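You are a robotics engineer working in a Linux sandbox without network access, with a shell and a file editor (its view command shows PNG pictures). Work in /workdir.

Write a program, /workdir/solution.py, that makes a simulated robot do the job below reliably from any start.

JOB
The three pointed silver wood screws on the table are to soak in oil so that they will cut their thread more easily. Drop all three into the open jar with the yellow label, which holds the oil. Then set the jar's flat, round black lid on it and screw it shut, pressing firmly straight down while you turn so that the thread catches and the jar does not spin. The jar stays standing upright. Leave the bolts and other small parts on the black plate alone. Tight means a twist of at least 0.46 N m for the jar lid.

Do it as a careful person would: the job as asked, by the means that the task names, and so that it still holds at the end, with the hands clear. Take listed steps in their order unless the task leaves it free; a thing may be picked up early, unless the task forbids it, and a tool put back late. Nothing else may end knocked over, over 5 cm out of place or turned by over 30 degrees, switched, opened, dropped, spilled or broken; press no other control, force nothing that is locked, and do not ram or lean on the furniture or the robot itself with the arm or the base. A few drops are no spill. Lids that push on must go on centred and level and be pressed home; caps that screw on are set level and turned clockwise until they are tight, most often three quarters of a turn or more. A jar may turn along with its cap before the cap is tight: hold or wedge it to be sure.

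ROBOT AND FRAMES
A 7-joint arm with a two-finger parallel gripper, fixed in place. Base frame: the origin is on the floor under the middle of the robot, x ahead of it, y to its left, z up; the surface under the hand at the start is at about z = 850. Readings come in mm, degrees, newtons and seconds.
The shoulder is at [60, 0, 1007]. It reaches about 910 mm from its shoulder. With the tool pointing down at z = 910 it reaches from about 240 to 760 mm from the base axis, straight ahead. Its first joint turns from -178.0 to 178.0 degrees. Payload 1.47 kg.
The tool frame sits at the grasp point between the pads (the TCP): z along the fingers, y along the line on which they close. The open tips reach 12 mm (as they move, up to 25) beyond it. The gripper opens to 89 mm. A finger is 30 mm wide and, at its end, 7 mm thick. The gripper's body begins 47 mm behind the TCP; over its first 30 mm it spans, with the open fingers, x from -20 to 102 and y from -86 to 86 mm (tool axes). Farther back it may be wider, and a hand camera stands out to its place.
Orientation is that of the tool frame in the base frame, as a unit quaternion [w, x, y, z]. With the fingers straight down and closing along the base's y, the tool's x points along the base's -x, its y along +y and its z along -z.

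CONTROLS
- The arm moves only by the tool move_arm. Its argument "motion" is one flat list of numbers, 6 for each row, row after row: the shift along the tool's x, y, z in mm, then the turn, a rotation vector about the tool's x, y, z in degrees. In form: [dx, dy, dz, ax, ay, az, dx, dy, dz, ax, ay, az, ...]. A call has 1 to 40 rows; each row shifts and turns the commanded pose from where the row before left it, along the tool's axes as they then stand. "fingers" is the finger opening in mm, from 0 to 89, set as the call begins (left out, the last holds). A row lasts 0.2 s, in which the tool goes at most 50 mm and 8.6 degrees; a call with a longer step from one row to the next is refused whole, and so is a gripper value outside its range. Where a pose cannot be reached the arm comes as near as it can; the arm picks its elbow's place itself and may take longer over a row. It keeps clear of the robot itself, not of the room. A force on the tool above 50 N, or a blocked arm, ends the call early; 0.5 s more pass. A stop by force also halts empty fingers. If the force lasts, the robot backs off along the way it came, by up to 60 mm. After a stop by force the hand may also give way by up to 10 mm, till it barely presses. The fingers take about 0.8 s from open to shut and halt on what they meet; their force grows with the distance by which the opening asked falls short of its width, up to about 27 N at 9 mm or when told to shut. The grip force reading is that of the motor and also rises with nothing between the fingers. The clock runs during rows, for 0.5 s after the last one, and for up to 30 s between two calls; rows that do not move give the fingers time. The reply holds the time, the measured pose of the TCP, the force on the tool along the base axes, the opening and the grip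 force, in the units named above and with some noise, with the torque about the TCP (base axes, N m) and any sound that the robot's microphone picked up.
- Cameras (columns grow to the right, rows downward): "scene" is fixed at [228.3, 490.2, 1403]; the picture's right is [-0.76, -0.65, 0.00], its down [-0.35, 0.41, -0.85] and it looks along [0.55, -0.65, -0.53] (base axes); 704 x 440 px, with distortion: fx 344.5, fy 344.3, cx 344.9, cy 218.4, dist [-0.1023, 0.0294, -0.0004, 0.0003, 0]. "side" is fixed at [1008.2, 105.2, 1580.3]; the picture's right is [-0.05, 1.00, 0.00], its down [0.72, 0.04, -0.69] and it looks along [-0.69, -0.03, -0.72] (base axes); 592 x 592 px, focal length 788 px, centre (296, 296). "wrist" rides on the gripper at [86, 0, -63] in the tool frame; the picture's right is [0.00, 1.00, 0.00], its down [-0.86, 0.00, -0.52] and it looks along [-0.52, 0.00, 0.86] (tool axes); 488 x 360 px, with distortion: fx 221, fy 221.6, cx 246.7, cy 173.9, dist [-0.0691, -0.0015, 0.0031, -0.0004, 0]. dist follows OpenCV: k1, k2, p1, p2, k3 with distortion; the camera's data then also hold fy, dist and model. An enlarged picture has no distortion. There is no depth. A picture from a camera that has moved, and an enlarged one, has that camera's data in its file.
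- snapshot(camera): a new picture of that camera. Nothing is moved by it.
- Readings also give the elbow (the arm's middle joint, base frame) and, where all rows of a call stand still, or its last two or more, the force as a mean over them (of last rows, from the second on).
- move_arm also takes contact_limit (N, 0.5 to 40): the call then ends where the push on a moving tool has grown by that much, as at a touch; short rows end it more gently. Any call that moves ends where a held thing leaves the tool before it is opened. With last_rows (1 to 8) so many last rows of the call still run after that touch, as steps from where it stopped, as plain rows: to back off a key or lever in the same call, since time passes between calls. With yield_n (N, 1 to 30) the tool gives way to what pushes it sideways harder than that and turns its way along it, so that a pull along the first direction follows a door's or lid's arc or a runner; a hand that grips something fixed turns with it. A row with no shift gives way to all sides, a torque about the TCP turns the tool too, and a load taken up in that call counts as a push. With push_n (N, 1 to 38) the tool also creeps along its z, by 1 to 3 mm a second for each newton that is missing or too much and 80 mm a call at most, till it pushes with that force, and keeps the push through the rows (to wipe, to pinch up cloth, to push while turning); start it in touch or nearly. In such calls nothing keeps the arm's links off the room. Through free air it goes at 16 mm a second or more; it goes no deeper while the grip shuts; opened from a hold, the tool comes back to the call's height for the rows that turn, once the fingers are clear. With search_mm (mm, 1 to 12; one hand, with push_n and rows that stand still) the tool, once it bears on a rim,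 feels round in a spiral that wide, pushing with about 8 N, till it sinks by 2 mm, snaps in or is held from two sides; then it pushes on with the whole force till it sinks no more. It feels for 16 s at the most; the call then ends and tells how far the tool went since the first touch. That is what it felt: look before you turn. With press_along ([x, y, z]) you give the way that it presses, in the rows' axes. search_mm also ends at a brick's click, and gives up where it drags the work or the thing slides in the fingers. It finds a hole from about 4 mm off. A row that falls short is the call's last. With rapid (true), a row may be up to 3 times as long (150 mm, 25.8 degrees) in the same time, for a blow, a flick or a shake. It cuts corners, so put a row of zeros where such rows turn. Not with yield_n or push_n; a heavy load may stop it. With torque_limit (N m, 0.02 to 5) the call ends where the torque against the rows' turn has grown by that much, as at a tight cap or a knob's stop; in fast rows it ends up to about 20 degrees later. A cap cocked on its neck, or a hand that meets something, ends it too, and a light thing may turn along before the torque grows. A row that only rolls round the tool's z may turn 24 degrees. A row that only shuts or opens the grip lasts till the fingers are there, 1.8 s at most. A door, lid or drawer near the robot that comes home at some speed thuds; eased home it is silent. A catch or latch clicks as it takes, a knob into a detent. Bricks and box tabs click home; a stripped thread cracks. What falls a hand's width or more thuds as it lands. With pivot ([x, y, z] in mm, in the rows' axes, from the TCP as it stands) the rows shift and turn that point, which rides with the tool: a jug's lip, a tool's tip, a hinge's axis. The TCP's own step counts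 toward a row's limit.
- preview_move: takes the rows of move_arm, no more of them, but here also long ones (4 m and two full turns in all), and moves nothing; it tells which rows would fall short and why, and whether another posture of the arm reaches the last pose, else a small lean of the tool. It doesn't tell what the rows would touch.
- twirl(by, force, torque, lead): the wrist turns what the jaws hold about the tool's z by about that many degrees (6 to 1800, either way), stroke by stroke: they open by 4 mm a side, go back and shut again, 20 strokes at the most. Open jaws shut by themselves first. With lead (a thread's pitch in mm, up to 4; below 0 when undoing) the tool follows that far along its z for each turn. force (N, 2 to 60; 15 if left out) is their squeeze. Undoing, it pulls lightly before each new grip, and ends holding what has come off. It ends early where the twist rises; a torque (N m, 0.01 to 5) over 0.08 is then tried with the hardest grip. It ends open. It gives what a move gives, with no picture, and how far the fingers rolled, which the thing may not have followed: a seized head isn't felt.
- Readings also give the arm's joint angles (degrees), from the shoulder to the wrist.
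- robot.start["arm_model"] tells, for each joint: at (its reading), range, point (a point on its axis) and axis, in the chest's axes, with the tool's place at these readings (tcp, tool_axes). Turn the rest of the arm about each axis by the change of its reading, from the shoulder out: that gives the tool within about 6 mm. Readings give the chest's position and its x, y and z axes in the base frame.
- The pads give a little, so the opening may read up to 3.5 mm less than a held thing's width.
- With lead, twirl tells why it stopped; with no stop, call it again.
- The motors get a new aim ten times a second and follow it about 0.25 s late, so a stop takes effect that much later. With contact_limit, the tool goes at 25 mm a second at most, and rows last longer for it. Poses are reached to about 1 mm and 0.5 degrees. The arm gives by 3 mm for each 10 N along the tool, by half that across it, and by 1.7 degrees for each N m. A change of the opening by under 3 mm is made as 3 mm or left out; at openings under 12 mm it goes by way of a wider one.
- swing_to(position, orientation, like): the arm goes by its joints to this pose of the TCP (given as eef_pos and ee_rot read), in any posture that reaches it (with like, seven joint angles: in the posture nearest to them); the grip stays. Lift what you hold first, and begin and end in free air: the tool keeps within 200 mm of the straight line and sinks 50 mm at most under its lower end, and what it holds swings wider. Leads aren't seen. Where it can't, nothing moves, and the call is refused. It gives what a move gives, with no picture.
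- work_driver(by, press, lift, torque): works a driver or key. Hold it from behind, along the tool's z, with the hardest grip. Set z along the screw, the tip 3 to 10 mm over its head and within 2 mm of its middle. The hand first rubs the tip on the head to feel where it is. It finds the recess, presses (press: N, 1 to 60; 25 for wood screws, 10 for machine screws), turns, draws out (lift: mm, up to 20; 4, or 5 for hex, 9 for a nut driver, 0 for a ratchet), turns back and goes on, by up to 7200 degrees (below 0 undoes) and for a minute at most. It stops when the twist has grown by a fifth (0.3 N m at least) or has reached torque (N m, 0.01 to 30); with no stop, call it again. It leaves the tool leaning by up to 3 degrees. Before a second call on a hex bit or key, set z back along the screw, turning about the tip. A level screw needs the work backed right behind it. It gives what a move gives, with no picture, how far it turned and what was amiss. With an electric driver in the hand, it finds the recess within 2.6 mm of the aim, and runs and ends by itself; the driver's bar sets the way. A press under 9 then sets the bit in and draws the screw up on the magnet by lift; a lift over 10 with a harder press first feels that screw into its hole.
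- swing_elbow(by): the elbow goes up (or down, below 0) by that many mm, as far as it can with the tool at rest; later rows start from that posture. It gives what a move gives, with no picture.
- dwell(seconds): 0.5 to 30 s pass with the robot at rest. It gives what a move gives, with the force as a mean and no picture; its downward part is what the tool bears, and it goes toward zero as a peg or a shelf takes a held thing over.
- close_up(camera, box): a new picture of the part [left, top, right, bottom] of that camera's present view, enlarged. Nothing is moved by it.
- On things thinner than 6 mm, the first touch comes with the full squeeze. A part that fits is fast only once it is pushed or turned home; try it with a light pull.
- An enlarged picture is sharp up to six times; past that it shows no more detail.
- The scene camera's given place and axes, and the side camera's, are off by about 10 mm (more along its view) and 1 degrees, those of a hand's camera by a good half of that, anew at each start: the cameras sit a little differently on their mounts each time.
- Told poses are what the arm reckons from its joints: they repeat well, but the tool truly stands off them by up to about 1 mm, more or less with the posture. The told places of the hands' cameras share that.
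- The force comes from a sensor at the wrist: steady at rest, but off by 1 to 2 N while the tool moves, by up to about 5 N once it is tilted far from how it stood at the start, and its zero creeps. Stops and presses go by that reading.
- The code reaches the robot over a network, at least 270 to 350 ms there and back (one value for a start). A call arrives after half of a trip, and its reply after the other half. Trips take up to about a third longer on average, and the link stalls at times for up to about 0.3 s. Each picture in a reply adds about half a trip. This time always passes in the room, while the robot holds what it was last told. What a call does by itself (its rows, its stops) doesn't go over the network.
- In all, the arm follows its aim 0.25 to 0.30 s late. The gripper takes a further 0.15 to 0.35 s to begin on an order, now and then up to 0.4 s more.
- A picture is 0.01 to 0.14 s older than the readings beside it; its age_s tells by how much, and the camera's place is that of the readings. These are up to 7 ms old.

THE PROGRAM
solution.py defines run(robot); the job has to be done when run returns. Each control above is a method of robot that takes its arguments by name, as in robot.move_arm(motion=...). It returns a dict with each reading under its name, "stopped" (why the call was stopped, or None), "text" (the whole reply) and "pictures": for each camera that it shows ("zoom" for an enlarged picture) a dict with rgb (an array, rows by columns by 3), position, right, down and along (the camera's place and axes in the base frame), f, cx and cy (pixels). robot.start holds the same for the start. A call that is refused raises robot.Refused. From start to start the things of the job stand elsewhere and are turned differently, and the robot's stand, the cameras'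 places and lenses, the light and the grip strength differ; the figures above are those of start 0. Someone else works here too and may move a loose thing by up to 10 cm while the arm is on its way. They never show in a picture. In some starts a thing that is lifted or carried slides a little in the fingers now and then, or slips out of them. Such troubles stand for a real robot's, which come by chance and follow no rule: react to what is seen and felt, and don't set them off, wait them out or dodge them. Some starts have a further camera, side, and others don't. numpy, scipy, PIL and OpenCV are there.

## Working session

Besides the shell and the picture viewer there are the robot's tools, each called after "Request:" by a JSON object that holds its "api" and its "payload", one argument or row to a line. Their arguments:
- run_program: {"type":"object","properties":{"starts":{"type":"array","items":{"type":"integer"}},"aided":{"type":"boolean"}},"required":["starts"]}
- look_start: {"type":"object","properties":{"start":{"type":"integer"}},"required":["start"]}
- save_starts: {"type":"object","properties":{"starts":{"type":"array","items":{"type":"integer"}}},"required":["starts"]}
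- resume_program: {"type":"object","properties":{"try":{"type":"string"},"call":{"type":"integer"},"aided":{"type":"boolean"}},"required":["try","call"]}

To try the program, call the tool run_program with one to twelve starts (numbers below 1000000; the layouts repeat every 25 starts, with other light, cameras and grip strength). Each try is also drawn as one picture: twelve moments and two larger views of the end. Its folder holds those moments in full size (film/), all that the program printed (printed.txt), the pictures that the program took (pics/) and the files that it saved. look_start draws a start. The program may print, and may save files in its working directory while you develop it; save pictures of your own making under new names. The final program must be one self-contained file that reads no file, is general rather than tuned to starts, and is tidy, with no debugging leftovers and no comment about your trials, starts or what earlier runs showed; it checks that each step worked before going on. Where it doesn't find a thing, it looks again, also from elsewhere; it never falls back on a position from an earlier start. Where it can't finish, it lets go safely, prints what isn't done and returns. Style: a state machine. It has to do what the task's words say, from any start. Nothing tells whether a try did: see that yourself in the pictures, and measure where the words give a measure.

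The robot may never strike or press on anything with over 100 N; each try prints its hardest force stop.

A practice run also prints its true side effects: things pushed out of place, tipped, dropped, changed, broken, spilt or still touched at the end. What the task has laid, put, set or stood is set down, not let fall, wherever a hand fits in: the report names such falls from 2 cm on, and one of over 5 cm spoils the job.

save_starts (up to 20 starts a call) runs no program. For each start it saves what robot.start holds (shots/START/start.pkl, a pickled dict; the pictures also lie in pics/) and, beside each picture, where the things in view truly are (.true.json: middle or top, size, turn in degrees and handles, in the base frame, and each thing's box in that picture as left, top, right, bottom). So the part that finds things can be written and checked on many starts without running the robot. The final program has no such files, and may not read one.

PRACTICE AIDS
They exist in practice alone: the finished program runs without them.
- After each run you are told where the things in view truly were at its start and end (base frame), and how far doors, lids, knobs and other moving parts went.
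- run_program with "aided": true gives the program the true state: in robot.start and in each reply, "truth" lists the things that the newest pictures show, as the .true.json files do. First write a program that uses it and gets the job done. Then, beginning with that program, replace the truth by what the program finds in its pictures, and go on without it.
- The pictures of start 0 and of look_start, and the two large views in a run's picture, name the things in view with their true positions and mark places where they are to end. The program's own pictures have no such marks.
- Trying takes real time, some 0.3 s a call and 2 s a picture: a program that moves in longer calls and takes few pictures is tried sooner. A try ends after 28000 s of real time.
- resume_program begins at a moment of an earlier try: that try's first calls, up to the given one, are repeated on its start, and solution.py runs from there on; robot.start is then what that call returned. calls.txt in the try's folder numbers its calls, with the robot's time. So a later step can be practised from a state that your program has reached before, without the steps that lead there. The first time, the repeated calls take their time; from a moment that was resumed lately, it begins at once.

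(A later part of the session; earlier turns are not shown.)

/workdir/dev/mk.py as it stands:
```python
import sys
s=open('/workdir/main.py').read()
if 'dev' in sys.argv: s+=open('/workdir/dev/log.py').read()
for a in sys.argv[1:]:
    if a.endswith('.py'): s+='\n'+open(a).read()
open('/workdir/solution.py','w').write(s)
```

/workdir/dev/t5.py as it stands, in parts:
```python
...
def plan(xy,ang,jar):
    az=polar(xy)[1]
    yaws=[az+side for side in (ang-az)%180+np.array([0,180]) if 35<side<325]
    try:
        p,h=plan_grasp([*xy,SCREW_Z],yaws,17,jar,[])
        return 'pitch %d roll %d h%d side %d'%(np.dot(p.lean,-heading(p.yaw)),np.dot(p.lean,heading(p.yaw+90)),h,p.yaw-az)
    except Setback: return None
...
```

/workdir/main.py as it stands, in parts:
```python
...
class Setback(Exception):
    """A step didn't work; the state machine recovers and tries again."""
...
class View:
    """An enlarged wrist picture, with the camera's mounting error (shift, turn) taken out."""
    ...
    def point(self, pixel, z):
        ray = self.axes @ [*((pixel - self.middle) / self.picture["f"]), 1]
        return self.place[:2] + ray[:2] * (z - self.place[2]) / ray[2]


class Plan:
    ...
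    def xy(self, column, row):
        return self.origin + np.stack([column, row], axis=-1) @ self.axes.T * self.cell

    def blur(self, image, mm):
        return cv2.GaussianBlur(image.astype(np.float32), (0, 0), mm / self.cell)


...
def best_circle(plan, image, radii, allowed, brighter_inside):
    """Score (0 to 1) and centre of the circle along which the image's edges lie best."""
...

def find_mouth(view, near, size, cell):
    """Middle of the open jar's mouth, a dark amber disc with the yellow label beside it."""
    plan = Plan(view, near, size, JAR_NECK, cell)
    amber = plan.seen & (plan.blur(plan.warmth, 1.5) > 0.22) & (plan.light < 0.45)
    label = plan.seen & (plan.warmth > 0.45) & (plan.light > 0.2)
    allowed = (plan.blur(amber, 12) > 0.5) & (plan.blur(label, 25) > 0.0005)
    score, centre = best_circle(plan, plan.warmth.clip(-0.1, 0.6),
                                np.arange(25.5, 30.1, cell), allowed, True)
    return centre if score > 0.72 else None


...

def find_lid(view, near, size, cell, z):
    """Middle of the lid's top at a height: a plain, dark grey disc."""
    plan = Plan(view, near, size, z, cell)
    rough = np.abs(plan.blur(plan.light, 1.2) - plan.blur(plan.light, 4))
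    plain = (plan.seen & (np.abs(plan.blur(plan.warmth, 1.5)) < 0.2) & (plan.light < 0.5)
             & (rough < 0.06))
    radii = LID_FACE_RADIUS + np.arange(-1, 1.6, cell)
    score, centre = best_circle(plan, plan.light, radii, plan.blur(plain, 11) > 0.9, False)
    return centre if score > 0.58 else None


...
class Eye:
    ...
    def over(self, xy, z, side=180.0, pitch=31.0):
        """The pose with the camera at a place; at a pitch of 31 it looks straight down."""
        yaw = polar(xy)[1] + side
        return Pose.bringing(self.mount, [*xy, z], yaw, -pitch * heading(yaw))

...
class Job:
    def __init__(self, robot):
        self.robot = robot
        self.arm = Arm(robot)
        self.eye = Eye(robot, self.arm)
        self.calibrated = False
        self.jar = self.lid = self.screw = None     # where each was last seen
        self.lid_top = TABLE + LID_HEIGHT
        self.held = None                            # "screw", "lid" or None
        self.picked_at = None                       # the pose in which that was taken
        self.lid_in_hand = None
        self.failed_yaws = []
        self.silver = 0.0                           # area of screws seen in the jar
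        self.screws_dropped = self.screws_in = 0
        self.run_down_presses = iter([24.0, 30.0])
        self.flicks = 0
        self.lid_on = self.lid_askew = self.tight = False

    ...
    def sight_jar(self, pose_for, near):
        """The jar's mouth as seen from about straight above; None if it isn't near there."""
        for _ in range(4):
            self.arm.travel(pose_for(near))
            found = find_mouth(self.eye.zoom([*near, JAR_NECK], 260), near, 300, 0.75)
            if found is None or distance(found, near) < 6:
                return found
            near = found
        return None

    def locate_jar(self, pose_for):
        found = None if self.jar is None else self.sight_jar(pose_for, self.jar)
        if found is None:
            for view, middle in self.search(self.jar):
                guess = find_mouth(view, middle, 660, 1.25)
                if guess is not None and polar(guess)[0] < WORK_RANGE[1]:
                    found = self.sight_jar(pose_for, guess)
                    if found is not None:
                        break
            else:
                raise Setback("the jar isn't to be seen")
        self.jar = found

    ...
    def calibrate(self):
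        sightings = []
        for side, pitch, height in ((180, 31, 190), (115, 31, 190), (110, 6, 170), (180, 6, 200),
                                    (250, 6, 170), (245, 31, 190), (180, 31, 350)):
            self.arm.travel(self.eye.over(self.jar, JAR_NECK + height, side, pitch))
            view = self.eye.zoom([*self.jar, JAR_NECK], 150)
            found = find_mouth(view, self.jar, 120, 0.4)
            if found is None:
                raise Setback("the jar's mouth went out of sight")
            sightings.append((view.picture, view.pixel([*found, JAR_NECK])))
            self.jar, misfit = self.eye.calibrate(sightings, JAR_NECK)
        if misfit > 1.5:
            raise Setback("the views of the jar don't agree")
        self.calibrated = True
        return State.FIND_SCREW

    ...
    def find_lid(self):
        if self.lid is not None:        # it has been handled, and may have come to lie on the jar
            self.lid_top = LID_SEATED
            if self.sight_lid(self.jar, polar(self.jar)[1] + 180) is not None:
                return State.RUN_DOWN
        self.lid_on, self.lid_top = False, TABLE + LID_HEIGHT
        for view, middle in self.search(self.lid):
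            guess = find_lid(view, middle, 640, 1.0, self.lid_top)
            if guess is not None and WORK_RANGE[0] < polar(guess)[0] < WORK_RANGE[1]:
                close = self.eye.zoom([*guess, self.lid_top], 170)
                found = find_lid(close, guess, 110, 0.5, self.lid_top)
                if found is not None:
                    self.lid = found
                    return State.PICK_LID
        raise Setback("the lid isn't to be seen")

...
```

Request:
{"api": "run_program", "payload": {
  "starts": [17,18,19,20,21,22,23,24]
}}

```text
start 17: the program ran to its end; ended at 501 s after 285 calls; force stops 0; side effects: none; picture: runs/063_start17/film.png
truly, at the start (base frame, mm): wood screw middle [687.0, 152.0, 854.0], turned -80.0 degrees; ink jar middle [549.0, 129.0, 895.0], turned 101.0 degrees; wood screw middle [470.0, -49.0, 854.0], turned 38.0 degrees; wood screw middle [502.0, -92.0, 854.0], turned 140.0 degrees; jar lid middle [403.0, 163.0, 857.0], turned -45.0 degrees; long tape strip middle [426.0, 335.0, 857.0], its own corners [[308.0, 412.0, 860.0], [511.0, 227.0, 883.0], [544.0, 260.0, 874.0], [341.0, 447.0, 864.0]], 100% lying open; release paper middle [460.0, 368.0, 859.0], its own corners [[289.0, 411.0, 863.0], [513.0, 208.0, 893.0], [631.0, 326.0, 862.0], [407.0, 530.0, 887.0]], 100% lying open; short tape strip middle [513.0, 330.0, 855.0], its own corners [[468.0, 363.0, 851.0], [541.0, 283.0, 866.0], [559.0, 298.0, 863.0], [485.0, 379.0, 852.0]], 100% lying open
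truly, at the end (base frame, mm): wood screw middle [547.0, 139.0, 857.0], turned 166.0 degrees; ink jar middle [549.0, 131.0, 895.0], turned 10.0 degrees; wood screw middle [553.0, 145.0, 857.0], turned -14.0 degrees; wood screw middle [529.0, 116.0, 857.0], turned 127.0 degrees; jar lid middle [549.0, 131.0, 936.0], turned -43.0 degrees; short tape strip middle [513.0, 330.0, 855.0], its own corners [[468.0, 363.0, 851.0], [541.0, 283.0, 866.0], [559.0, 298.0, 863.0], [485.0, 379.0, 852.0]], 100% lying open; cardboard spacer middle [762.0, 72.0, 852.0], turned -37.0 degrees; cardboard spacer middle [723.0, -15.0, 852.0], turned -51.0 degrees; short tape strip middle [543.0, 360.0, 852.0], its own corners [[491.0, 382.0, 852.0], [580.0, 319.0, 860.0], [594.0, 338.0, 857.0], [505.0, 402.0, 852.0]], 100% lying open; cloth tape roll middle [792.0, 205.0, 874.0], turned -45.0 degrees; long tape strip middle [426.0, 335.0, 857.0], its own corners [[308.0, 412.0, 860.0], [511.0, 227.0, 883.0], [544.0, 260.0, 874.0], [341.0, 447.0, 864.0]], 100% lying open; release paper middle [460.0, 368.0, 859.0], its own corners [[289.0, 411.0, 863.0], [513.0, 208.0, 893.0], [631.0, 326.0, 862.0], [407.0, 530.0, 887.0]], 100% lying open; cardboard spacer middle [804.0, 34.0, 852.0], turned -20.0 degrees; cardboard spacer middle [766.0, -51.0, 852.0], turned -33.0 degrees; short tape strip middle [415.0, 422.0, 854.0], its own corners [[365.0, 446.0, 861.0], [451.0, 379.0, 852.0], [466.0, 398.0, 851.0], [380.0, 464.0, 865.0]], 100% lying open; ink spatula middle [626.0, 456.0, 857.0], turned 127.0 degrees
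RUN_DOWN: stopped in row 3: the held thing left the tool; the commanded pose is now the measured one
TIGHTEN: the fingers gave way under the press
Done: the screws are in the oil and the lid is tight.

start 18: the program ran to its end; ended at 493 s after 290 calls; force stops 0; side effects: none; picture: runs/063_start18/film.png
truly, at the start (base frame, mm): wood screw middle [462.0, -403.0, 854.0], turned 75.0 degrees; ink jar middle [598.0, -349.0, 895.0], turned 74.0 degrees; wood screw middle [513.0, -481.0, 854.0], turned 90.0 degrees; wood screw middle [228.0, -595.0, 854.0], turned -165.0 degrees; long tape strip middle [539.0, -115.0, 857.0], its own corners [[509.0, 23.0, 860.0], [522.0, -251.0, 883.0], [569.0, -251.0, 874.0], [557.0, 24.0, 864.0]], 100% lying open; jar lid middle [400.0, -220.0, 857.0], turned -90.0 degrees; short tape strip middle [592.0, -45.0, 854.0], its own corners [[573.0, 7.0, 861.0], [587.0, -101.0, 852.0], [611.0, -98.0, 851.0], [597.0, 9.0, 865.0]], 100% lying open; release paper middle [585.0, -115.0, 859.0], its own corners [[495.0, 36.0, 863.0], [509.0, -266.0, 893.0], [676.0, -266.0, 862.0], [662.0, 36.0, 887.0]], 100% lying open
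truly, at the end (base frame, mm): wood screw middle [596.0, -354.0, 857.0], turned 29.0 degrees; ink jar middle [598.0, -349.0, 895.0], turned 74.0 degrees; wood screw middle [590.0, -337.0, 857.0], turned 34.0 degrees; wood screw middle [612.0, -352.0, 861.0], turned 127.0 degrees; fabric patch middle [611.0, 186.0, 851.0], its own corners [[497.0, 105.0, 851.0], [715.0, 94.0, 851.0], [724.0, 264.0, 851.0], [506.0, 274.0, 851.0]], 100% lying open; short tape strip middle [634.0, -46.0, 856.0], its own corners [[623.0, 8.0, 868.0], [620.0, -100.0, 851.0], [644.0, -101.0, 851.0], [647.0, 6.0, 871.0]], 100% lying open; short tape strip middle [592.0, -45.0, 854.0], its own corners [[573.0, 7.0, 861.0], [587.0, -101.0, 852.0], [611.0, -98.0, 851.0], [597.0, 9.0, 865.0]], 100% lying open; release paper middle [585.0, -115.0, 859.0], its own corners [[495.0, 36.0, 863.0], [509.0, -266.0, 893.0], [676.0, -266.0, 862.0], [662.0, 36.0, 887.0]], 100% lying open; long tape strip middle [539.0, -115.0, 857.0], its own corners [[509.0, 23.0, 860.0], [522.0, -251.0, 883.0], [569.0, -251.0, 874.0], [557.0, 24.0, 864.0]], 100% lying open; test paper middle [1000.0, 170.0, 850.0], its own corners [[919.0, 269.0, 850.0], [934.0, 60.0, 850.0], [1081.0, 70.0, 850.0], [1067.0, 280.0, 850.0]], 100% lying open; short tape strip middle [638.0, -180.0, 852.0], its own corners [[618.0, -128.0, 852.0], [636.0, -235.0, 860.0], [659.0, -232.0, 857.0], [641.0, -124.0, 852.0]], 100% lying open; short tape strip middle [596.0, -180.0, 855.0], its own corners [[587.0, -124.0, 851.0], [582.0, -233.0, 866.0], [606.0, -234.0, 863.0], [611.0, -126.0, 852.0]], 100% lying open; ink spatula middle [765.0, -170.0, 857.0], turned 82.0 degrees
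PICK_SCREW: stopped in row 5: the held thing left the tool; the commanded pose is now the measured one
PICK_SCREW: stopped in row 6: the held thing left the tool; the commanded pose is now the measured one
PICK_LID: the lid isn't where it was seen
PICK_LID: the lid isn't where it was seen
PICK_LID: the lid isn't where it was seen
PICK_LID: the lid isn't where it was seen
PICK_LID: the lid isn't where it was seen
PICK_LID: the lid isn't where it was seen
PICK_LID: the lid isn't where it was seen
PICK_LID: the lid isn't where it was seen
Not done: the lid isn't on the jar.

start 19: the program ran to its end; ended at 1148 s after 638 calls; force stops 0; side effects: none; picture: runs/063_start19/film.png
truly, at the start (base frame, mm): wood screw middle [428.0, 52.0, 854.0], turned -179.0 degrees; ink jar middle [695.0, 95.0, 895.0], turned 164.0 degrees; wood screw middle [645.0, 166.0, 854.0], turned 74.0 degrees; wood screw middle [726.0, -45.0, 854.0], turned -95.0 degrees; jar lid middle [474.0, 163.0, 857.0], turned -45.0 degrees; long tape strip middle [497.0, 335.0, 857.0], its own corners [[379.0, 412.0, 860.0], [582.0, 227.0, 883.0], [615.0, 260.0, 874.0], [412.0, 447.0, 864.0]], 100% lying open; release paper middle [530.0, 368.0, 859.0], its own corners [[360.0, 411.0, 863.0], [584.0, 207.0, 893.0], [701.0, 326.0, 862.0], [478.0, 530.0, 887.0]], 100% lying open; short tape strip middle [486.0, 422.0, 854.0], its own corners [[436.0, 446.0, 861.0], [522.0, 379.0, 852.0], [537.0, 398.0, 851.0], [451.0, 464.0, 865.0]], 100% lying open; short tape strip middle [584.0, 330.0, 855.0], its own corners [[538.0, 363.0, 851.0], [612.0, 283.0, 866.0], [630.0, 298.0, 863.0], [556.0, 379.0, 852.0]], 100% lying open; short tape strip middle [516.0, 451.0, 856.0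], its own corners [[470.0, 482.0, 868.0], [544.0, 404.0, 851.0], [562.0, 420.0, 851.0], [488.0, 497.0, 871.0]], 100% lying open
truly, at the end (base frame, mm): wood screw middle [694.0, 98.0, 857.0], turned -110.0 degrees; ink jar middle [695.0, 95.0, 895.0], turned 164.0 degrees; wood screw middle [701.0, 103.0, 863.0], turned 141.0 degrees; wood screw middle [710.0, 94.0, 857.0], turned 66.0 degrees; jar lid middle [478.0, 156.0, 857.0], turned -45.0 degrees; long tape strip middle [497.0, 335.0, 857.0], its own corners [[379.0, 412.0, 860.0], [582.0, 227.0, 883.0], [615.0, 260.0, 874.0], [412.0, 447.0, 864.0]], 100% lying open; short tape strip middle [584.0, 330.0, 855.0], its own corners [[538.0, 363.0, 851.0], [612.0, 283.0, 866.0], [630.0, 298.0, 863.0], [556.0, 379.0, 852.0]], 100% lying open; release paper middle [530.0, 368.0, 859.0], its own corners [[360.0, 411.0, 863.0], [584.0, 207.0, 893.0], [701.0, 326.0, 862.0], [478.0, 530.0, 887.0]], 100% lying open; short tape strip middle [614.0, 360.0, 852.0], its own corners [[562.0, 382.0, 852.0], [651.0, 319.0, 860.0], [665.0, 338.0, 857.0], [576.0, 401.0, 852.0]], 100% lying open; short tape strip middle [486.0, 422.0, 854.0], its own corners [[436.0, 446.0, 861.0], [522.0, 379.0, 852.0], [537.0, 398.0, 851.0], [451.0, 464.0, 865.0]], 100% lying open; short tape strip middle [516.0, 451.0, 856.0], its own corners [[470.0, 482.0, 868.0], [544.0, 404.0, 851.0], [562.0, 420.0, 851.0], [488.0, 497.0, 871.0]], 100% lying open; cardboard spacer middle [793.0, -16.0, 852.0], turned -51.0 degrees; ink spatula middle [697.0, 456.0, 857.0], turned 127.0 degrees; cardboard spacer middle [833.0, 72.0, 852.0], turned -37.0 degrees; cloth tape roll middle [863.0, 205.0, 874.0], turned -45.0 degrees
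PICK_SCREW: the fingers didn't shut on a screw
SEAT_LID: the jar isn't to be seen
SEAT_LID: the jar isn't to be seen
SEAT_LID: the jar isn't to be seen
SEAT_LID: the jar isn't to be seen
SEAT_LID: the jar isn't to be seen
SEAT_LID: the jar isn't to be seen
SEAT_LID: the jar isn't to be seen
SEAT_LID: the jar isn't to be seen
Not done: the lid isn't on the jar.

start 20: the program ran to its end; ended at 430 s after 246 calls; force stops 0; side effects: none; picture: runs/063_start20/film.png
truly, at the start (base frame, mm): wood screw middle [344.0, 302.0, 854.0], turned 22.0 degrees; ink jar middle [510.0, 429.0, 895.0], turned 42.0 degrees; wood screw middle [497.0, 325.0, 854.0], turned -167.0 degrees; wood screw middle [644.0, 19.0, 854.0], turned 151.0 degrees; jar lid middle [226.0, 340.0, 857.0], turned -45.0 degrees
truly, at the end (base frame, mm): wood screw middle [522.0, 430.0, 863.0], turned 78.0 degrees; ink jar middle [506.0, 433.0, 895.0], turned 17.0 degrees; wood screw middle [513.0, 424.0, 857.0], turned -147.0 degrees; wood screw middle [484.0, 441.0, 857.0], turned -114.0 degrees; jar lid middle [506.0, 433.0, 936.0], turned 14.0 degrees; cloth tape roll middle [615.0, 382.0, 874.0], turned -45.0 degrees; short tape strip middle [366.0, 537.0, 852.0], its own corners [[315.0, 559.0, 852.0], [403.0, 496.0, 860.0], [417.0, 514.0, 857.0], [329.0, 578.0, 852.0]], 100% lying open; short tape strip middle [336.0, 507.0, 855.0], its own corners [[291.0, 539.0, 851.0], [364.0, 460.0, 866.0], [382.0, 475.0, 863.0], [308.0, 556.0, 852.0]], 100% lying open; ink spatula middle [449.0, 633.0, 857.0], turned 127.0 degrees; cardboard spacer middle [585.0, 249.0, 852.0], turned -37.0 degrees; release paper middle [283.0, 545.0, 859.0], its own corners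 [[112.0, 587.0, 863.0], [336.0, 384.0, 893.0], [454.0, 503.0, 862.0], [230.0, 706.0, 887.0]], 100% lying open; cardboard spacer middle [627.0, 210.0, 852.0], turned -20.0 degrees; battery charger middle [782.0, 432.0, 879.0], turned -59.0 degrees; long tape strip middle [249.0, 512.0, 857.0], its own corners [[131.0, 589.0, 860.0], [334.0, 404.0, 883.0], [367.0, 437.0, 874.0], [164.0, 623.0, 864.0]], 100% lying open; cardboard spacer middle [546.0, 161.0, 852.0], turned -51.0 degrees; short tape strip middle [268.0, 628.0, 856.0], its own corners [[223.0, 659.0, 868.0], [297.0, 580.0, 851.0], [314.0, 597.0, 851.0], [241.0, 674.0, 871.0]], 100% lying open
Done: the screws are in the oil and the lid is tight.

start 21: the program ran to its end; ended at 489 s after 273 calls; force stops 0; side effects: none; picture: runs/063_start21/film.png
truly, at the start (base frame, mm): wood screw middle [330.0, 123.0, 854.0], turned 13.0 degrees; ink jar middle [706.0, 161.0, 895.0], turned -28.0 degrees; wood screw middle [739.0, 43.0, 854.0], turned -85.0 degrees; wood screw middle [692.0, -102.0, 854.0], turned 20.0 degrees
truly, at the end (base frame, mm): wood screw middle [717.0, 152.0, 857.0], turned -134.0 degrees; ink jar middle [705.0, 163.0, 895.0], turned -51.0 degrees; wood screw middle [698.0, 175.0, 857.0], turned 31.0 degrees; wood screw middle [691.0, 182.0, 857.0], turned 38.0 degrees; jar lid middle [705.0, 163.0, 936.0], turned 25.0 degrees; cloth tape roll middle [863.0, 205.0, 874.0], turned -45.0 degrees; cardboard spacer middle [833.0, 72.0, 852.0], turned -37.0 degrees; short tape strip middle [584.0, 330.0, 855.0], its own corners [[538.0, 363.0, 851.0], [612.0, 283.0, 866.0], [629.0, 298.0, 863.0], [556.0, 379.0, 852.0]], 100% lying open; short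 tape strip middle [614.0, 360.0, 852.0], its own corners [[562.0, 382.0, 852.0], [651.0, 319.0, 860.0], [665.0, 338.0, 857.0], [576.0, 402.0, 852.0]], 100% lying open; cardboard spacer middle [793.0, -15.0, 852.0], turned -51.0 degrees; long tape strip middle [497.0, 335.0, 857.0], its own corners [[379.0, 412.0, 860.0], [582.0, 227.0, 883.0], [615.0, 260.0, 874.0], [412.0, 447.0, 864.0]], 100% lying open; cardboard spacer middle [875.0, 34.0, 852.0], turned -20.0 degrees; release paper middle [530.0, 368.0, 859.0], its own corners [[360.0, 411.0, 863.0], [584.0, 208.0, 893.0], [701.0, 326.0, 862.0], [478.0, 530.0, 887.0]], 100% lying open; cardboard spacer middle [837.0, -51.0, 852.0], turned -33.0 degrees; ink spatula middle [696.0, 456.0, 857.0], turned 127.0 degrees; short tape strip middle [486.0, 422.0, 854.0], its own corners [[436.0, 446.0, 861.0], [522.0, 379.0, 852.0], [536.0, 398.0, 851.0], [451.0, 464.0, 865.0]], 100% lying open
PICK_SCREW: the fingers didn't shut on a screw
DROP_SCREW: stopped in row 17: the held thing left the tool; the commanded pose is now the measured one
Done: the screws are in the oil and the lid is tight.

start 22: the program ran to its end; ended at 570 s after 307 calls; force stops 0; side effects: none; picture: runs/063_start22/film.png
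truly, at the start (base frame, mm): wood screw middle [451.0, -108.0, 854.0], turned -18.0 degrees; ink jar middle [648.0, 72.0, 895.0], turned -132.0 degrees; wood screw middle [605.0, -224.0, 854.0], turned 61.0 degrees; wood screw middle [698.0, -2.0, 854.0], turned -48.0 degrees
truly, at the end (base frame, mm): wood screw middle [643.0, 70.0, 857.0], turned -29.0 degrees; ink jar middle [650.0, 83.0, 895.0], turned 124.0 degrees; wood screw middle [662.0, 93.0, 857.0], turned -51.0 degrees; wood screw middle [641.0, 61.0, 857.0], turned -23.0 degrees; jar lid middle [650.0, 83.0, 936.0], turned -46.0 degrees; cloth tape roll middle [827.0, 99.0, 874.0], turned -45.0 degrees; short tape strip middle [549.0, 224.0, 855.0], its own corners [[503.0, 257.0, 851.0], [576.0, 177.0, 866.0], [594.0, 192.0, 863.0], [521.0, 273.0, 852.0]], 100% lying open; cardboard spacer middle [798.0, -34.0, 852.0], turned -37.0 degrees; short tape strip middle [578.0, 254.0, 852.0], its own corners [[527.0, 276.0, 852.0], [616.0, 213.0, 860.0], [630.0, 232.0, 857.0], [541.0, 296.0, 852.0]], 100% lying open; cardboard spacer middle [758.0, -121.0, 852.0], turned -51.0 degrees; release paper middle [495.0, 262.0, 859.0], its own corners [[324.0, 305.0, 863.0], [548.0, 102.0, 893.0], [666.0, 220.0, 862.0], [442.0, 424.0, 887.0]], 100% lying open; long tape strip middle [462.0, 229.0, 857.0], its own corners [[343.0, 306.0, 860.0], [546.0, 121.0, 883.0], [580.0, 154.0, 874.0], [376.0, 341.0, 864.0]], 100% lying open; cardboard spacer middle [839.0, -72.0, 852.0], turned -20.0 degrees; ink spatula middle [661.0, 350.0, 857.0], turned 127.0 degrees; cardboard spacer middle [801.0, -157.0, 852.0], turned -33.0 degrees; short tape strip middle [451.0, 316.0, 854.0], its own corners [[400.0, 340.0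, 861.0], [486.0, 273.0, 852.0], [501.0, 292.0, 851.0], [415.0, 358.0, 865.0]], 100% lying open
TIGHTEN: the fingers gave way under the press
TIGHTEN: the fingers gave way under the press
Done: the screws are in the oil and the lid is tight.

start 23: the program ran to its end; ended at 437 s after 248 calls; force stops 0; side effects: none; picture: runs/063_start23/film.png
truly, at the start (base frame, mm): wood screw middle [474.0, -35.0, 854.0], turned 179.0 degrees; ink jar middle [573.0, 59.0, 895.0], turned 80.0 degrees; wood screw middle [662.0, -9.0, 854.0], turned -29.0 degrees; wood screw middle [702.0, -287.0, 854.0], turned 49.0 degrees; long tape strip middle [426.0, 264.0, 857.0], its own corners [[308.0, 341.0, 860.0], [511.0, 156.0, 883.0], [544.0, 189.0, 874.0], [341.0, 376.0, 864.0]], 100% lying open; short tape strip middle [415.0, 351.0, 854.0], its own corners [[365.0, 375.0, 861.0], [451.0, 308.0, 852.0], [466.0, 327.0, 851.0], [380.0, 393.0, 865.0]], 100% lying open; release paper middle [460.0, 297.0, 859.0], its own corners [[289.0, 340.0, 863.0], [513.0, 137.0, 893.0], [631.0, 255.0, 862.0], [407.0, 459.0, 887.0]], 100% lying open; short tape strip middle [445.0, 381.0, 856.0], its own corners [[400.0, 411.0, 868.0], [474.0, 333.0, 851.0], [491.0, 349.0, 851.0], [418.0, 427.0, 871.0]], 100% lying open; jar lid middle [403.0, 92.0, 857.0], turned -45.0 degrees; short tape strip middle [513.0, 259.0, 855.0], its own corners [[468.0, 292.0, 851.0], [541.0, 212.0, 866.0], [559.0, 228.0, 863.0], [485.0, 308.0, 852.0]], 100% lying open; short tape strip middle [543.0, 289.0, 852.0], its own corners [[492.0, 311.0, 852.0], [580.0, 248.0, 860.0], [594.0, 267.0, 857.0], [506.0, 331.0, 852.0]], 100% lying open; fabric patch middle [265.0, 528.0,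 851.0], its own corners [[242.0, 390.0, 851.0], [404.0, 537.0, 851.0], [290.0, 663.0, 851.0], [128.0, 516.0, 851.0]], 100% lying open
truly, at the end (base frame, mm): wood screw middle [568.0, 68.0, 857.0], turned -161.0 degrees; ink jar middle [574.0, 61.0, 895.0], turned 43.0 degrees; wood screw middle [569.0, 75.0, 857.0], turned 19.0 degrees; wood screw middle [567.0, 84.0, 857.0], turned 22.0 degrees; jar lid middle [574.0, 61.0, 936.0], turned 15.0 degrees; cardboard spacer middle [762.0, 1.0, 852.0], turned -37.0 degrees; short tape strip middle [513.0, 259.0, 855.0], its own corners [[468.0, 292.0, 851.0], [541.0, 212.0, 866.0], [559.0, 228.0, 863.0], [485.0, 308.0, 852.0]], 100% lying open; cloth tape roll middle [792.0, 134.0, 874.0], turned -45.0 degrees; cardboard spacer middle [723.0, -86.0, 852.0], turned -51.0 degrees; short tape strip middle [543.0, 289.0, 852.0], its own corners [[492.0, 311.0, 852.0], [580.0, 248.0, 860.0], [594.0, 267.0, 857.0], [506.0, 331.0, 852.0]], 100% lying open; long tape strip middle [426.0, 264.0, 857.0], its own corners [[308.0, 341.0, 860.0], [511.0, 156.0, 883.0], [544.0, 189.0, 874.0], [341.0, 376.0, 864.0]], 100% lying open; cardboard spacer middle [804.0, -37.0, 852.0], turned -20.0 degrees; release paper middle [460.0, 297.0, 859.0], its own corners [[289.0, 340.0, 863.0], [513.0, 137.0, 893.0], [631.0, 255.0, 862.0], [407.0, 459.0, 887.0]], 100% lying open; cardboard spacer middle [766.0, -122.0, 852.0], turned -33.0 degrees; ink spatula middle [626.0, 385.0, 857.0], turned 127.0 degrees; short tape strip middle [415.0, 351.0, 854.0], its own corners [[365.0, 375.0, 861.0], [451.0, 308.0, 852.0], [466.0, 327.0, 851.0], [380.0, 393.0, 865.0]], 100% lying open
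Done: the screws are in the oil and the lid is tight.

start 24: the program ran to its end; ended at 444 s after 247 calls; force stops 0; side effects: none; picture: runs/063_start24/film.png
truly, at the start (base frame, mm): wood screw middle [436.0, -91.0, 854.0], turned 131.0 degrees; ink jar middle [681.0, 50.0, 895.0], turned 105.0 degrees; wood screw middle [617.0, -147.0, 854.0], turned 148.0 degrees; wood screw middle [603.0, -272.0, 854.0], turned -42.0 degrees; jar lid middle [474.0, 92.0, 857.0], turned -45.0 degrees
truly, at the end (base frame, mm): wood screw middle [677.0, 67.0, 857.0], turned -165.0 degrees; ink jar middle [681.0, 52.0, 895.0], turned 81.0 degrees; wood screw middle [690.0, 40.0, 857.0], turned -144.0 degrees; wood screw middle [667.0, 58.0, 857.0], turned 16.0 degrees; jar lid middle [681.0, 52.0, 936.0], turned 27.0 degrees; cardboard spacer middle [833.0, 2.0, 852.0], turned -37.0 degrees; cloth tape roll middle [863.0, 135.0, 874.0], turned -45.0 degrees; cardboard spacer middle [793.0, -86.0, 852.0], turned -51.0 degrees; cardboard spacer middle [875.0, -37.0, 852.0], turned -20.0 degrees; short tape strip middle [584.0, 260.0, 855.0], its own corners [[538.0, 292.0, 851.0], [612.0, 212.0, 866.0], [629.0, 228.0, 863.0], [556.0, 308.0, 852.0]], 100% lying open; cardboard spacer middle [837.0, -122.0, 852.0], turned -33.0 degrees; short tape strip middle [614.0, 289.0, 852.0], its own corners [[562.0, 312.0, 852.0], [651.0, 248.0, 860.0], [665.0, 267.0, 857.0], [576.0, 331.0, 852.0]], 100% lying open; long tape strip middle [497.0, 265.0, 857.0], its own corners [[379.0, 341.0, 860.0], [582.0, 156.0, 883.0], [615.0, 190.0, 874.0], [412.0, 376.0, 864.0]], 100% lying open; release paper middle [530.0, 298.0, 859.0], its own corners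 [[360.0, 340.0, 863.0], [584.0, 137.0, 893.0], [701.0, 255.0, 862.0], [478.0, 459.0, 887.0]], 100% lying open; ink spatula middle [696.0, 386.0, 857.0], turned 127.0 degrees; short tape strip middle [486.0, 352.0, 854.0], its own corners [[436.0, 375.0, 861.0], [522.0, 308.0, 852.0], [536.0, 327.0, 851.0], [451.0, 394.0, 865.0]], 100% lying open
PICK_SCREW: the fingers didn't shut on a screw
Done: the screws are in the oil and the lid is tight.
```

```bash
cd /workdir; ls runs/063_start17; tail -5 runs/063_start17/calls.txt | cut -c1-300
```

```text
calls.txt
film
film.png
pics
printed.txt
solution.py
281 493.8 s move_arm
282 494.9 s move_arm
283 498.0 s move_arm
284 499.6 s move_arm
285 501.3 s move_arm
```

```bash
cd /workdir; python3 - <<'EOF'
import glob,cv2,numpy as np
a=sorted(glob.glob('runs/063_start18/pics/*.png')); b=sorted(glob.glob('runs/063_start19/pics/*.png'))
print(len(a),len(b),[x.split('/')[-1] for x in a[-8:]],[x.split('/')[-1] for x in b[-32:]])
S=a[-6:]+b[-30:-18]
T=[]
for f in S:
    i=cv2.resize(cv2.imread(f),(300,221)); cv2.putText(i,f[14:16]+' '+f.split('/')[-1][:-4],(3,16),0,0.5,(0,255,0),1); T.append(i)
cv2.imwrite('dev/t.png',np.vstack([np.hstack(T[k:k+6]) for k in range(0,18,6)]))
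EOF
cat $(ls runs/063_start18/pics/*.json | tail -1) | head -c 600
```

```text
162 319 ['312_zoom.png', '315_zoom.png', '316_zoom.png', '318_zoom.png', '323_zoom.png', '326_zoom.png', '327_zoom.png', '329_zoom.png'] ['632_zoom.png', '634_zoom.png', '642_zoom.png', '644_zoom.png', '646_zoom.png', '647_zoom.png', '650_zoom.png', '652_zoom.png', '653_zoom.png', '655_zoom.png', '656_zoom.png', '658_zoom.png', '659_zoom.png', '661_zoom.png', '662_zoom.png', '665_zoom.png', '666_zoom.png', '668_zoom.png', '669_zoom.png', '671_zoom.png', '672_zoom.png', '674_zoom.png', '675_zoom.png', '677_zoom.png', '678_zoom.png', '680_zoom.png', '682_zoom.png', '683_zoom.png', '686_zoom.png', '687_zoom.png', '689_zoom.png', '690_zoom.png']
{"position": [792.4, 216.2, 1034.0], "right": [0.2811, -0.9597, -0.0022], "down": [-0.8233, -0.2423, 0.5132], "along": [-0.493, -0.1425, -0.8583], "f": 274.1, "cx": 262.9, "cy": 251.0, "age_s": 0.042}
```

View /workdir/dev/t.png

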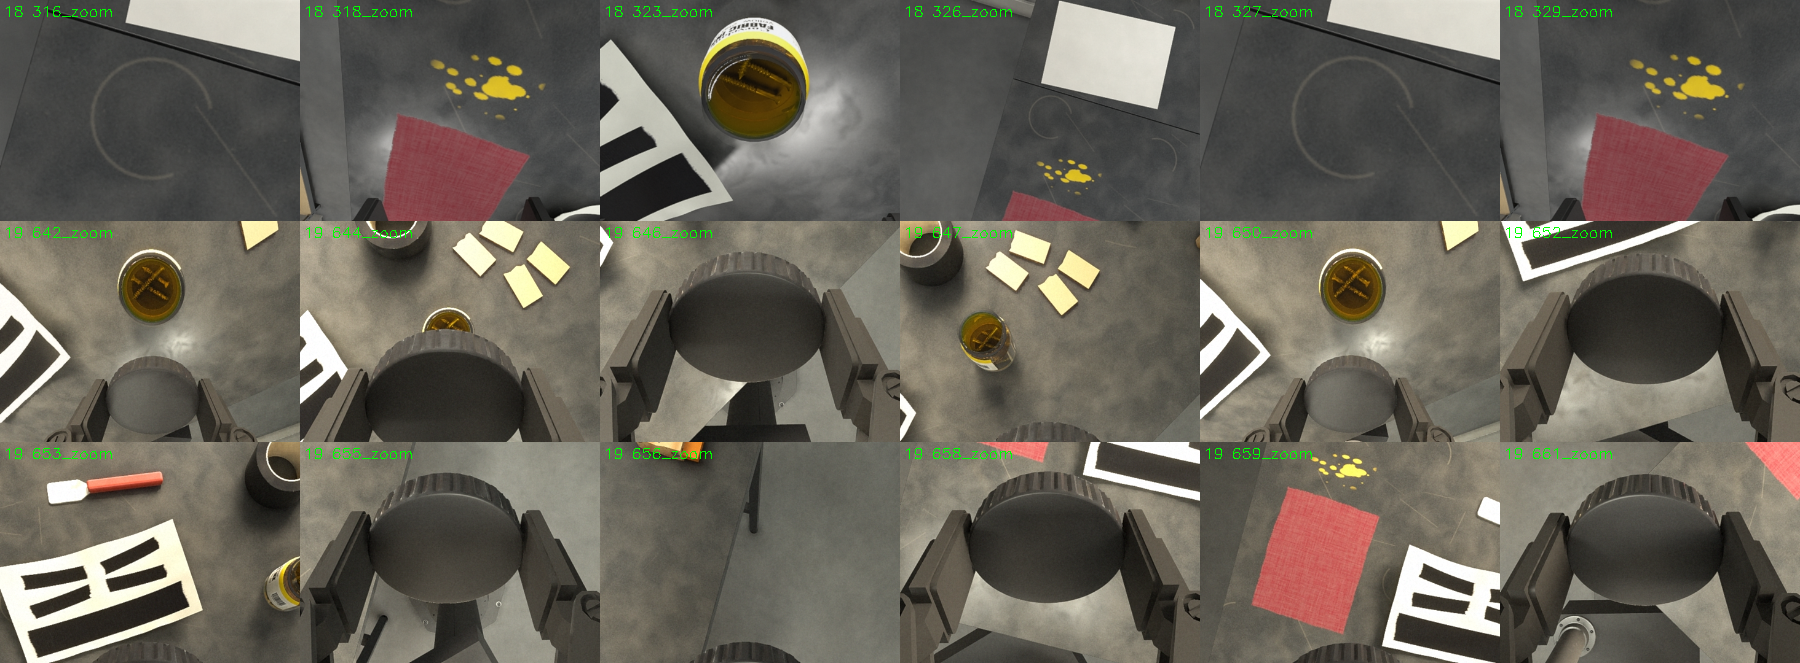

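```bash
cd /workdir && python3 - <<'EOF'
s=open('main.py').read()
def rep(a,b):
    global s
    assert s.count(a)==1,(a,s.count(a)); s=s.replace(a,b)
rep('''def find_mouth(view, near, size, cell):
    """Middle of the open jar's mouth, a dark amber disc with the yellow label beside it."""''',
'''def find_mouth(view, near, size, cell, known=False):
    """Middle of the open jar's mouth, a dark amber disc with the yellow label beside it.

    The label hardly shows from straight above, so it isn't asked of a jar that is known.
    """''')
rep("(plan.blur(label, 25) > 0.0005)","(known | (plan.blur(label, 25) > 0.0005))")
rep("near, 300, 0.75)","near, 300, 0.75, True)")
rep("find_mouth(view, self.jar, 120, 0.4)","find_mouth(view, self.jar, 120, 0.4, True)")
rep('''def find_lid(view, near, size, cell, z):
    """Middle of the lid's top at a height: a plain, dark grey disc."""''',
'''def find_lid(view, near, size, cell, z, misses=()):
    """Middle of the lid's top at a height: a plain, dark grey disc.

    Places at which the lid was twice missed from close by are passed over.
    """''')
rep('''    score, centre = best_circle(plan, plan.light, radii, plan.blur(plain, 11) > 0.9, False)
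''','''    places = plan.xy(*np.indices(plain.shape)[::-1])
    missed = sum(np.linalg.norm(places - miss, axis=2) < 20 for miss in misses)
    allowed = (plan.blur(plain, 11) > 0.9) & (missed < 2)
    score, centre = best_circle(plan, plan.light, radii, allowed, False)
''')
rep("find_lid(view, middle, 640, 1.0, self.lid_top)","find_lid(view, middle, 640, 1.0, self.lid_top, self.lid_misses)")
rep('''        if found is None:
            raise Setback("the lid isn't where it was seen")''','''        if found is None:
            self.lid_misses.append(self.lid)
            raise Setback("the lid isn't where it was seen")''')
rep('''        self.lid_in_hand = None
''','''        self.lid_in_hand = None
        self.lid_misses = []                        # where it seemed to lie, but didn't
''')
open('main.py','w').write(s)
import json,glob,numpy as np
from PIL import Image
from main import *
def V(f):
    p=json.load(open(f[:-4]+'.json')); p['rgb']=np.array(Image.open(f).convert('RGB')); return View(p,np.zeros(6))
for n in (642,650):
    v=V(f'runs/063_start19/pics/{n}_zoom.png'); j=np.array([695.,95]); print(n,find_mouth(v,j,300,.75),find_mouth(v,j,300,.75,True))
v=V('runs/063_start18/pics/326_zoom.png'); c=v.point(np.array([244.,180]),865); g=find_lid(v,c,640,1.0,865); print(g,find_lid(v,c,640,1.0,865,[g]),find_lid(v,c,640,1.0,865,[g,g+2]))
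EOF
cp main.py dev/main_v9.py; python3 dev/mk.py; python3 -c "import solution"; awk 'length>100' solution.py
```

```text
642 None [699.93689213 101.34972259]
650 None [700.23460604 101.48214377]
[855.0462525  245.05425453] [855.0462525  245.05425453] None
```

Request:
{"api": "run_program", "payload": {
  "starts": [43,44]
}}

```text
start 43: the program ran to its end; ended at 595 s after 341 calls; force stops 0; side effects: none; picture: runs/064_start43/film.png
truly, at the start (base frame, mm): wood screw middle [462.0, -403.0, 854.0], turned 75.0 degrees; ink jar middle [598.0, -349.0, 895.0], turned 74.0 degrees; wood screw middle [513.0, -481.0, 854.0], turned 90.0 degrees; wood screw middle [228.0, -595.0, 854.0], turned -165.0 degrees; jar lid middle [400.0, -220.0, 857.0], turned -90.0 degrees; long tape strip middle [539.0, -115.0, 857.0], its own corners [[509.0, 23.0, 860.0], [522.0, -251.0, 883.0], [569.0, -251.0, 874.0], [557.0, 24.0, 864.0]], 100% lying open; release paper middle [585.0, -115.0, 859.0], its own corners [[495.0, 36.0, 863.0], [509.0, -266.0, 893.0], [676.0, -266.0, 862.0], [662.0, 36.0, 887.0]], 100% lying open; short tape strip middle [596.0, -180.0, 855.0], its own corners [[587.0, -124.0, 851.0], [582.0, -233.0, 866.0], [606.0, -234.0, 863.0], [611.0, -126.0, 852.0]], 100% lying open; short tape strip middle [592.0, -45.0, 854.0], its own corners [[573.0, 7.0, 861.0], [587.0, -101.0, 852.0], [611.0, -98.0, 851.0], [597.0, 9.0, 865.0]], 100% lying open; short tape strip middle [638.0, -180.0, 852.0], its own corners [[618.0, -128.0, 852.0], [636.0, -235.0, 860.0], [659.0, -232.0, 857.0], [641.0, -124.0, 852.0]], 100% lying open; short tape strip middle [634.0, -46.0, 856.0], its own corners [[623.0, 8.0, 868.0], [620.0, -100.0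, 851.0], [644.0, -101.0, 851.0], [647.0, 6.0, 871.0]], 100% lying open; ink spatula middle [765.0, -170.0, 857.0], turned 82.0 degrees
truly, at the end (base frame, mm): wood screw middle [600.0, -330.0, 857.0], turned 174.0 degrees; ink jar middle [599.0, -346.0, 895.0], turned 50.0 degrees; wood screw middle [590.0, -358.0, 857.0], turned 146.0 degrees; wood screw middle [613.0, -348.0, 857.0], turned 179.0 degrees; jar lid middle [599.0, -346.0, 936.0], turned -10.0 degrees; cloth tape roll middle [705.0, -465.0, 874.0], turned -90.0 degrees; short tape strip middle [596.0, -180.0, 855.0], its own corners [[587.0, -124.0, 851.0], [582.0, -233.0, 866.0], [606.0, -234.0, 863.0], [611.0, -126.0, 852.0]], 100% lying open; short tape strip middle [638.0, -180.0, 852.0], its own corners [[618.0, -128.0, 852.0], [636.0, -235.0, 860.0], [659.0, -232.0, 857.0], [641.0, -124.0, 852.0]], 100% lying open; cardboard spacer middle [590.0, -538.0, 852.0], turned -82.0 degrees; release paper middle [585.0, -115.0, 859.0], its own corners [[495.0, 36.0, 863.0], [509.0, -266.0, 893.0], [676.0, -266.0, 862.0], [662.0, 36.0, 887.0]], 100% lying open; long tape strip middle [539.0, -115.0, 857.0], its own corners [[509.0, 23.0, 860.0], [522.0, -251.0, 883.0], [569.0, -251.0, 874.0], [557.0, 24.0, 864.0]], 100% lying open; ink spatula middle [765.0, -170.0, 857.0], turned 82.0 degrees; cardboard spacer middle [500.0, -572.0, 852.0], turned -96.0 degrees; cardboard spacer middle [592.0, -595.0, 852.0], turned -65.0 degrees; short tape strip middle [592.0, -45.0, 854.0], its own corners [[573.0, 7.0, 861.0], [587.0, -101.0, 852.0], [611.0, -98.0, 851.0], [597.0, 9.0, 865.0]], 100% lying open; short tape strip middle [634.0, -46.0, 856.0], its own corners [[623.0, 8.0, 868.0], [620.0, -100.0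, 851.0], [644.0, -101.0, 851.0], [647.0, 6.0, 871.0]], 100% lying open
PICK_LID: the lid isn't where it was seen
PICK_LID: the lid isn't where it was seen
Done: the screws are in the oil and the lid is tight.

start 44: the program ran to its end; ended at 503 s after 265 calls; force stops 0; side effects: none; picture: runs/064_start44/film.png
truly, at the start (base frame, mm): wood screw middle [428.0, 52.0, 854.0], turned -179.0 degrees; ink jar middle [695.0, 96.0, 895.0], turned 164.0 degrees; wood screw middle [645.0, 166.0, 854.0], turned 74.0 degrees; wood screw middle [726.0, -44.0, 854.0], turned -95.0 degrees
truly, at the end (base frame, mm): wood screw middle [686.0, 114.0, 857.0], turned -158.0 degrees; ink jar middle [692.0, 99.0, 895.0], turned 125.0 degrees; wood screw middle [686.0, 102.0, 857.0], turned 33.0 degrees; wood screw middle [707.0, 80.0, 857.0], turned 37.0 degrees; jar lid middle [692.0, 99.0, 936.0], turned 6.0 degrees; cardboard spacer middle [833.0, 72.0, 852.0], turned -37.0 degrees; cardboard spacer middle [793.0, -15.0, 852.0], turned -51.0 degrees; cloth tape roll middle [863.0, 205.0, 874.0], turned -45.0 degrees; cardboard spacer middle [875.0, 34.0, 852.0], turned -20.0 degrees; cardboard spacer middle [837.0, -51.0, 852.0], turned -33.0 degrees; short tape strip middle [584.0, 330.0, 855.0], its own corners [[538.0, 363.0, 851.0], [612.0, 283.0, 866.0], [629.0, 298.0, 863.0], [556.0, 379.0, 852.0]], 100% lying open; short tape strip middle [614.0, 360.0, 852.0], its own corners [[562.0, 382.0, 852.0], [651.0, 319.0, 860.0], [665.0, 338.0, 857.0], [576.0, 402.0, 852.0]], 100% lying open; long tape strip middle [497.0, 335.0, 857.0], its own corners [[379.0, 412.0, 860.0], [582.0, 227.0, 883.0], [615.0, 260.0, 874.0], [412.0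, 447.0, 864.0]], 100% lying open; release paper middle [530.0, 368.0, 859.0], its own corners [[360.0, 411.0, 863.0], [584.0, 208.0, 893.0], [701.0, 326.0, 862.0], [478.0, 530.0, 887.0]], 100% lying open; short tape strip middle [486.0, 422.0, 854.0], its own corners [[436.0, 446.0, 861.0], [522.0, 379.0, 852.0], [536.0, 398.0, 851.0], [451.0, 464.0, 865.0]], 100% lying open; battery charger middle [1030.0, 255.0, 879.0], turned -59.0 degrees
TIGHTEN: the fingers gave way under the press
Done: the screws are in the oil and the lid is tight.
```

Request:
{"api": "run_program", "payload": {
  "starts": [45,46]
}}

```text
start 45: the program ran to its end; ended at 467 s after 266 calls; force stops 0; side effects: none; picture: runs/065_start45/film.png
truly, at the start (base frame, mm): wood screw middle [344.0, 302.0, 854.0], turned 22.0 degrees; ink jar middle [510.0, 429.0, 895.0], turned 42.0 degrees; wood screw middle [497.0, 325.0, 854.0], turned -167.0 degrees; wood screw middle [644.0, 19.0, 854.0], turned 151.0 degrees; cardboard spacer middle [546.0, 161.0, 852.0], turned -51.0 degrees; cardboard spacer middle [585.0, 249.0, 852.0], turned -37.0 degrees; cardboard spacer middle [589.0, 125.0, 852.0], turned -33.0 degrees; cardboard spacer middle [627.0, 210.0, 852.0], turned -20.0 degrees; jar lid middle [226.0, 340.0, 857.0], turned -45.0 degrees; cloth tape roll middle [615.0, 382.0, 874.0], turned -45.0 degrees
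truly, at the end (base frame, mm): wood screw middle [495.0, 428.0, 860.0], turned 109.0 degrees; ink jar middle [510.0, 431.0, 895.0], turned 21.0 degrees; wood screw middle [512.0, 425.0, 857.0], turned -122.0 degrees; wood screw middle [510.0, 445.0, 857.0], turned -105.0 degrees; jar lid middle [510.0, 431.0, 936.0], turned 18.0 degrees; cloth tape roll middle [615.0, 382.0, 874.0], turned -45.0 degrees; short tape strip middle [366.0, 537.0, 852.0], its own corners [[315.0, 559.0, 852.0], [403.0, 496.0, 860.0], [417.0, 514.0, 857.0], [329.0, 578.0, 852.0]], 100% lying open; short tape strip middle [336.0, 507.0, 855.0], its own corners [[291.0, 539.0, 851.0], [364.0, 460.0, 866.0], [382.0, 475.0, 863.0], [308.0, 556.0, 852.0]], 100% lying open; ink spatula middle [449.0, 633.0, 857.0], turned 127.0 degrees; cardboard spacer middle [585.0, 249.0, 852.0], turned -37.0 degrees; release paper middle [283.0, 545.0, 859.0], its own corners [[112.0, 587.0, 863.0], [336.0, 384.0, 893.0], [454.0, 503.0, 862.0], [230.0, 706.0, 887.0]], 100% lying open; cardboard spacer middle [627.0, 210.0, 852.0], turned -20.0 degrees; battery charger middle [782.0, 432.0, 879.0], turned -59.0 degrees; long tape strip middle [249.0, 512.0, 857.0], its own corners [[131.0, 589.0, 860.0], [334.0, 404.0, 883.0], [367.0, 437.0, 874.0], [164.0, 623.0, 864.0]], 100% lying open; cardboard spacer middle [546.0, 161.0, 852.0], turned -51.0 degrees; short tape strip middle [268.0, 628.0, 856.0], its own corners [[223.0, 659.0, 868.0], [297.0, 580.0, 851.0], [314.0, 597.0, 851.0], [241.0, 674.0, 871.0]], 100% lying open
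PICK_SCREW: the fingers didn't shut on a screw
Done: the screws are in the oil and the lid is tight.

start 46: the program ran to its end; ended at 459 s after 245 calls; force stops 0; side effects: none; picture: runs/065_start46/film.png
truly, at the start (base frame, mm): wood screw middle [330.0, 123.0, 854.0], turned 13.0 degrees; ink jar middle [706.0, 161.0, 895.0], turned -28.0 degrees; wood screw middle [739.0, 43.0, 854.0], turned -85.0 degrees; wood screw middle [692.0, -102.0, 854.0], turned 20.0 degrees; jar lid middle [474.0, 163.0, 857.0], turned -45.0 degrees
truly, at the end (base frame, mm): wood screw middle [707.0, 162.0, 857.0], turned 34.0 degrees; ink jar middle [705.0, 161.0, 895.0], turned -52.0 degrees; wood screw middle [709.0, 154.0, 863.0], turned 47.0 degrees; wood screw middle [722.0, 159.0, 861.0], turned 88.0 degrees; jar lid middle [705.0, 161.0, 936.0], turned 22.0 degrees; cloth tape roll middle [863.0, 205.0, 874.0], turned -45.0 degrees; cardboard spacer middle [833.0, 72.0, 852.0], turned -37.0 degrees; short tape strip middle [584.0, 330.0, 855.0], its own corners [[538.0, 363.0, 851.0], [612.0, 283.0, 866.0], [629.0, 298.0, 863.0], [556.0, 379.0, 852.0]], 100% lying open; cardboard spacer middle [793.0, -15.0, 852.0], turned -51.0 degrees; short tape strip middle [614.0, 360.0, 852.0], its own corners [[562.0, 382.0, 852.0], [651.0, 319.0, 860.0], [665.0, 338.0, 857.0], [576.0, 402.0, 852.0]], 100% lying open; long tape strip middle [497.0, 335.0, 857.0], its own corners [[379.0, 412.0, 860.0], [582.0, 227.0, 883.0], [615.0, 260.0, 874.0], [412.0, 447.0, 864.0]], 100% lying open; cardboard spacer middle [875.0, 34.0, 852.0], turned -20.0 degrees; release paper middle [530.0, 368.0, 859.0], its own corners [[360.0, 411.0, 863.0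], [584.0, 208.0, 893.0], [701.0, 326.0, 862.0], [478.0, 530.0, 887.0]], 100% lying open; cardboard spacer middle [837.0, -51.0, 852.0], turned -33.0 degrees; ink spatula middle [696.0, 456.0, 857.0], turned 127.0 degrees; short tape strip middle [486.0, 422.0, 854.0], its own corners [[436.0, 446.0, 861.0], [522.0, 379.0, 852.0], [536.0, 398.0, 851.0], [451.0, 464.0, 865.0]], 100% lying open
PICK_SCREW: stopped in row 5: the held thing left the tool; the commanded pose is now the measured one
Done: the screws are in the oil and the lid is tight.
```

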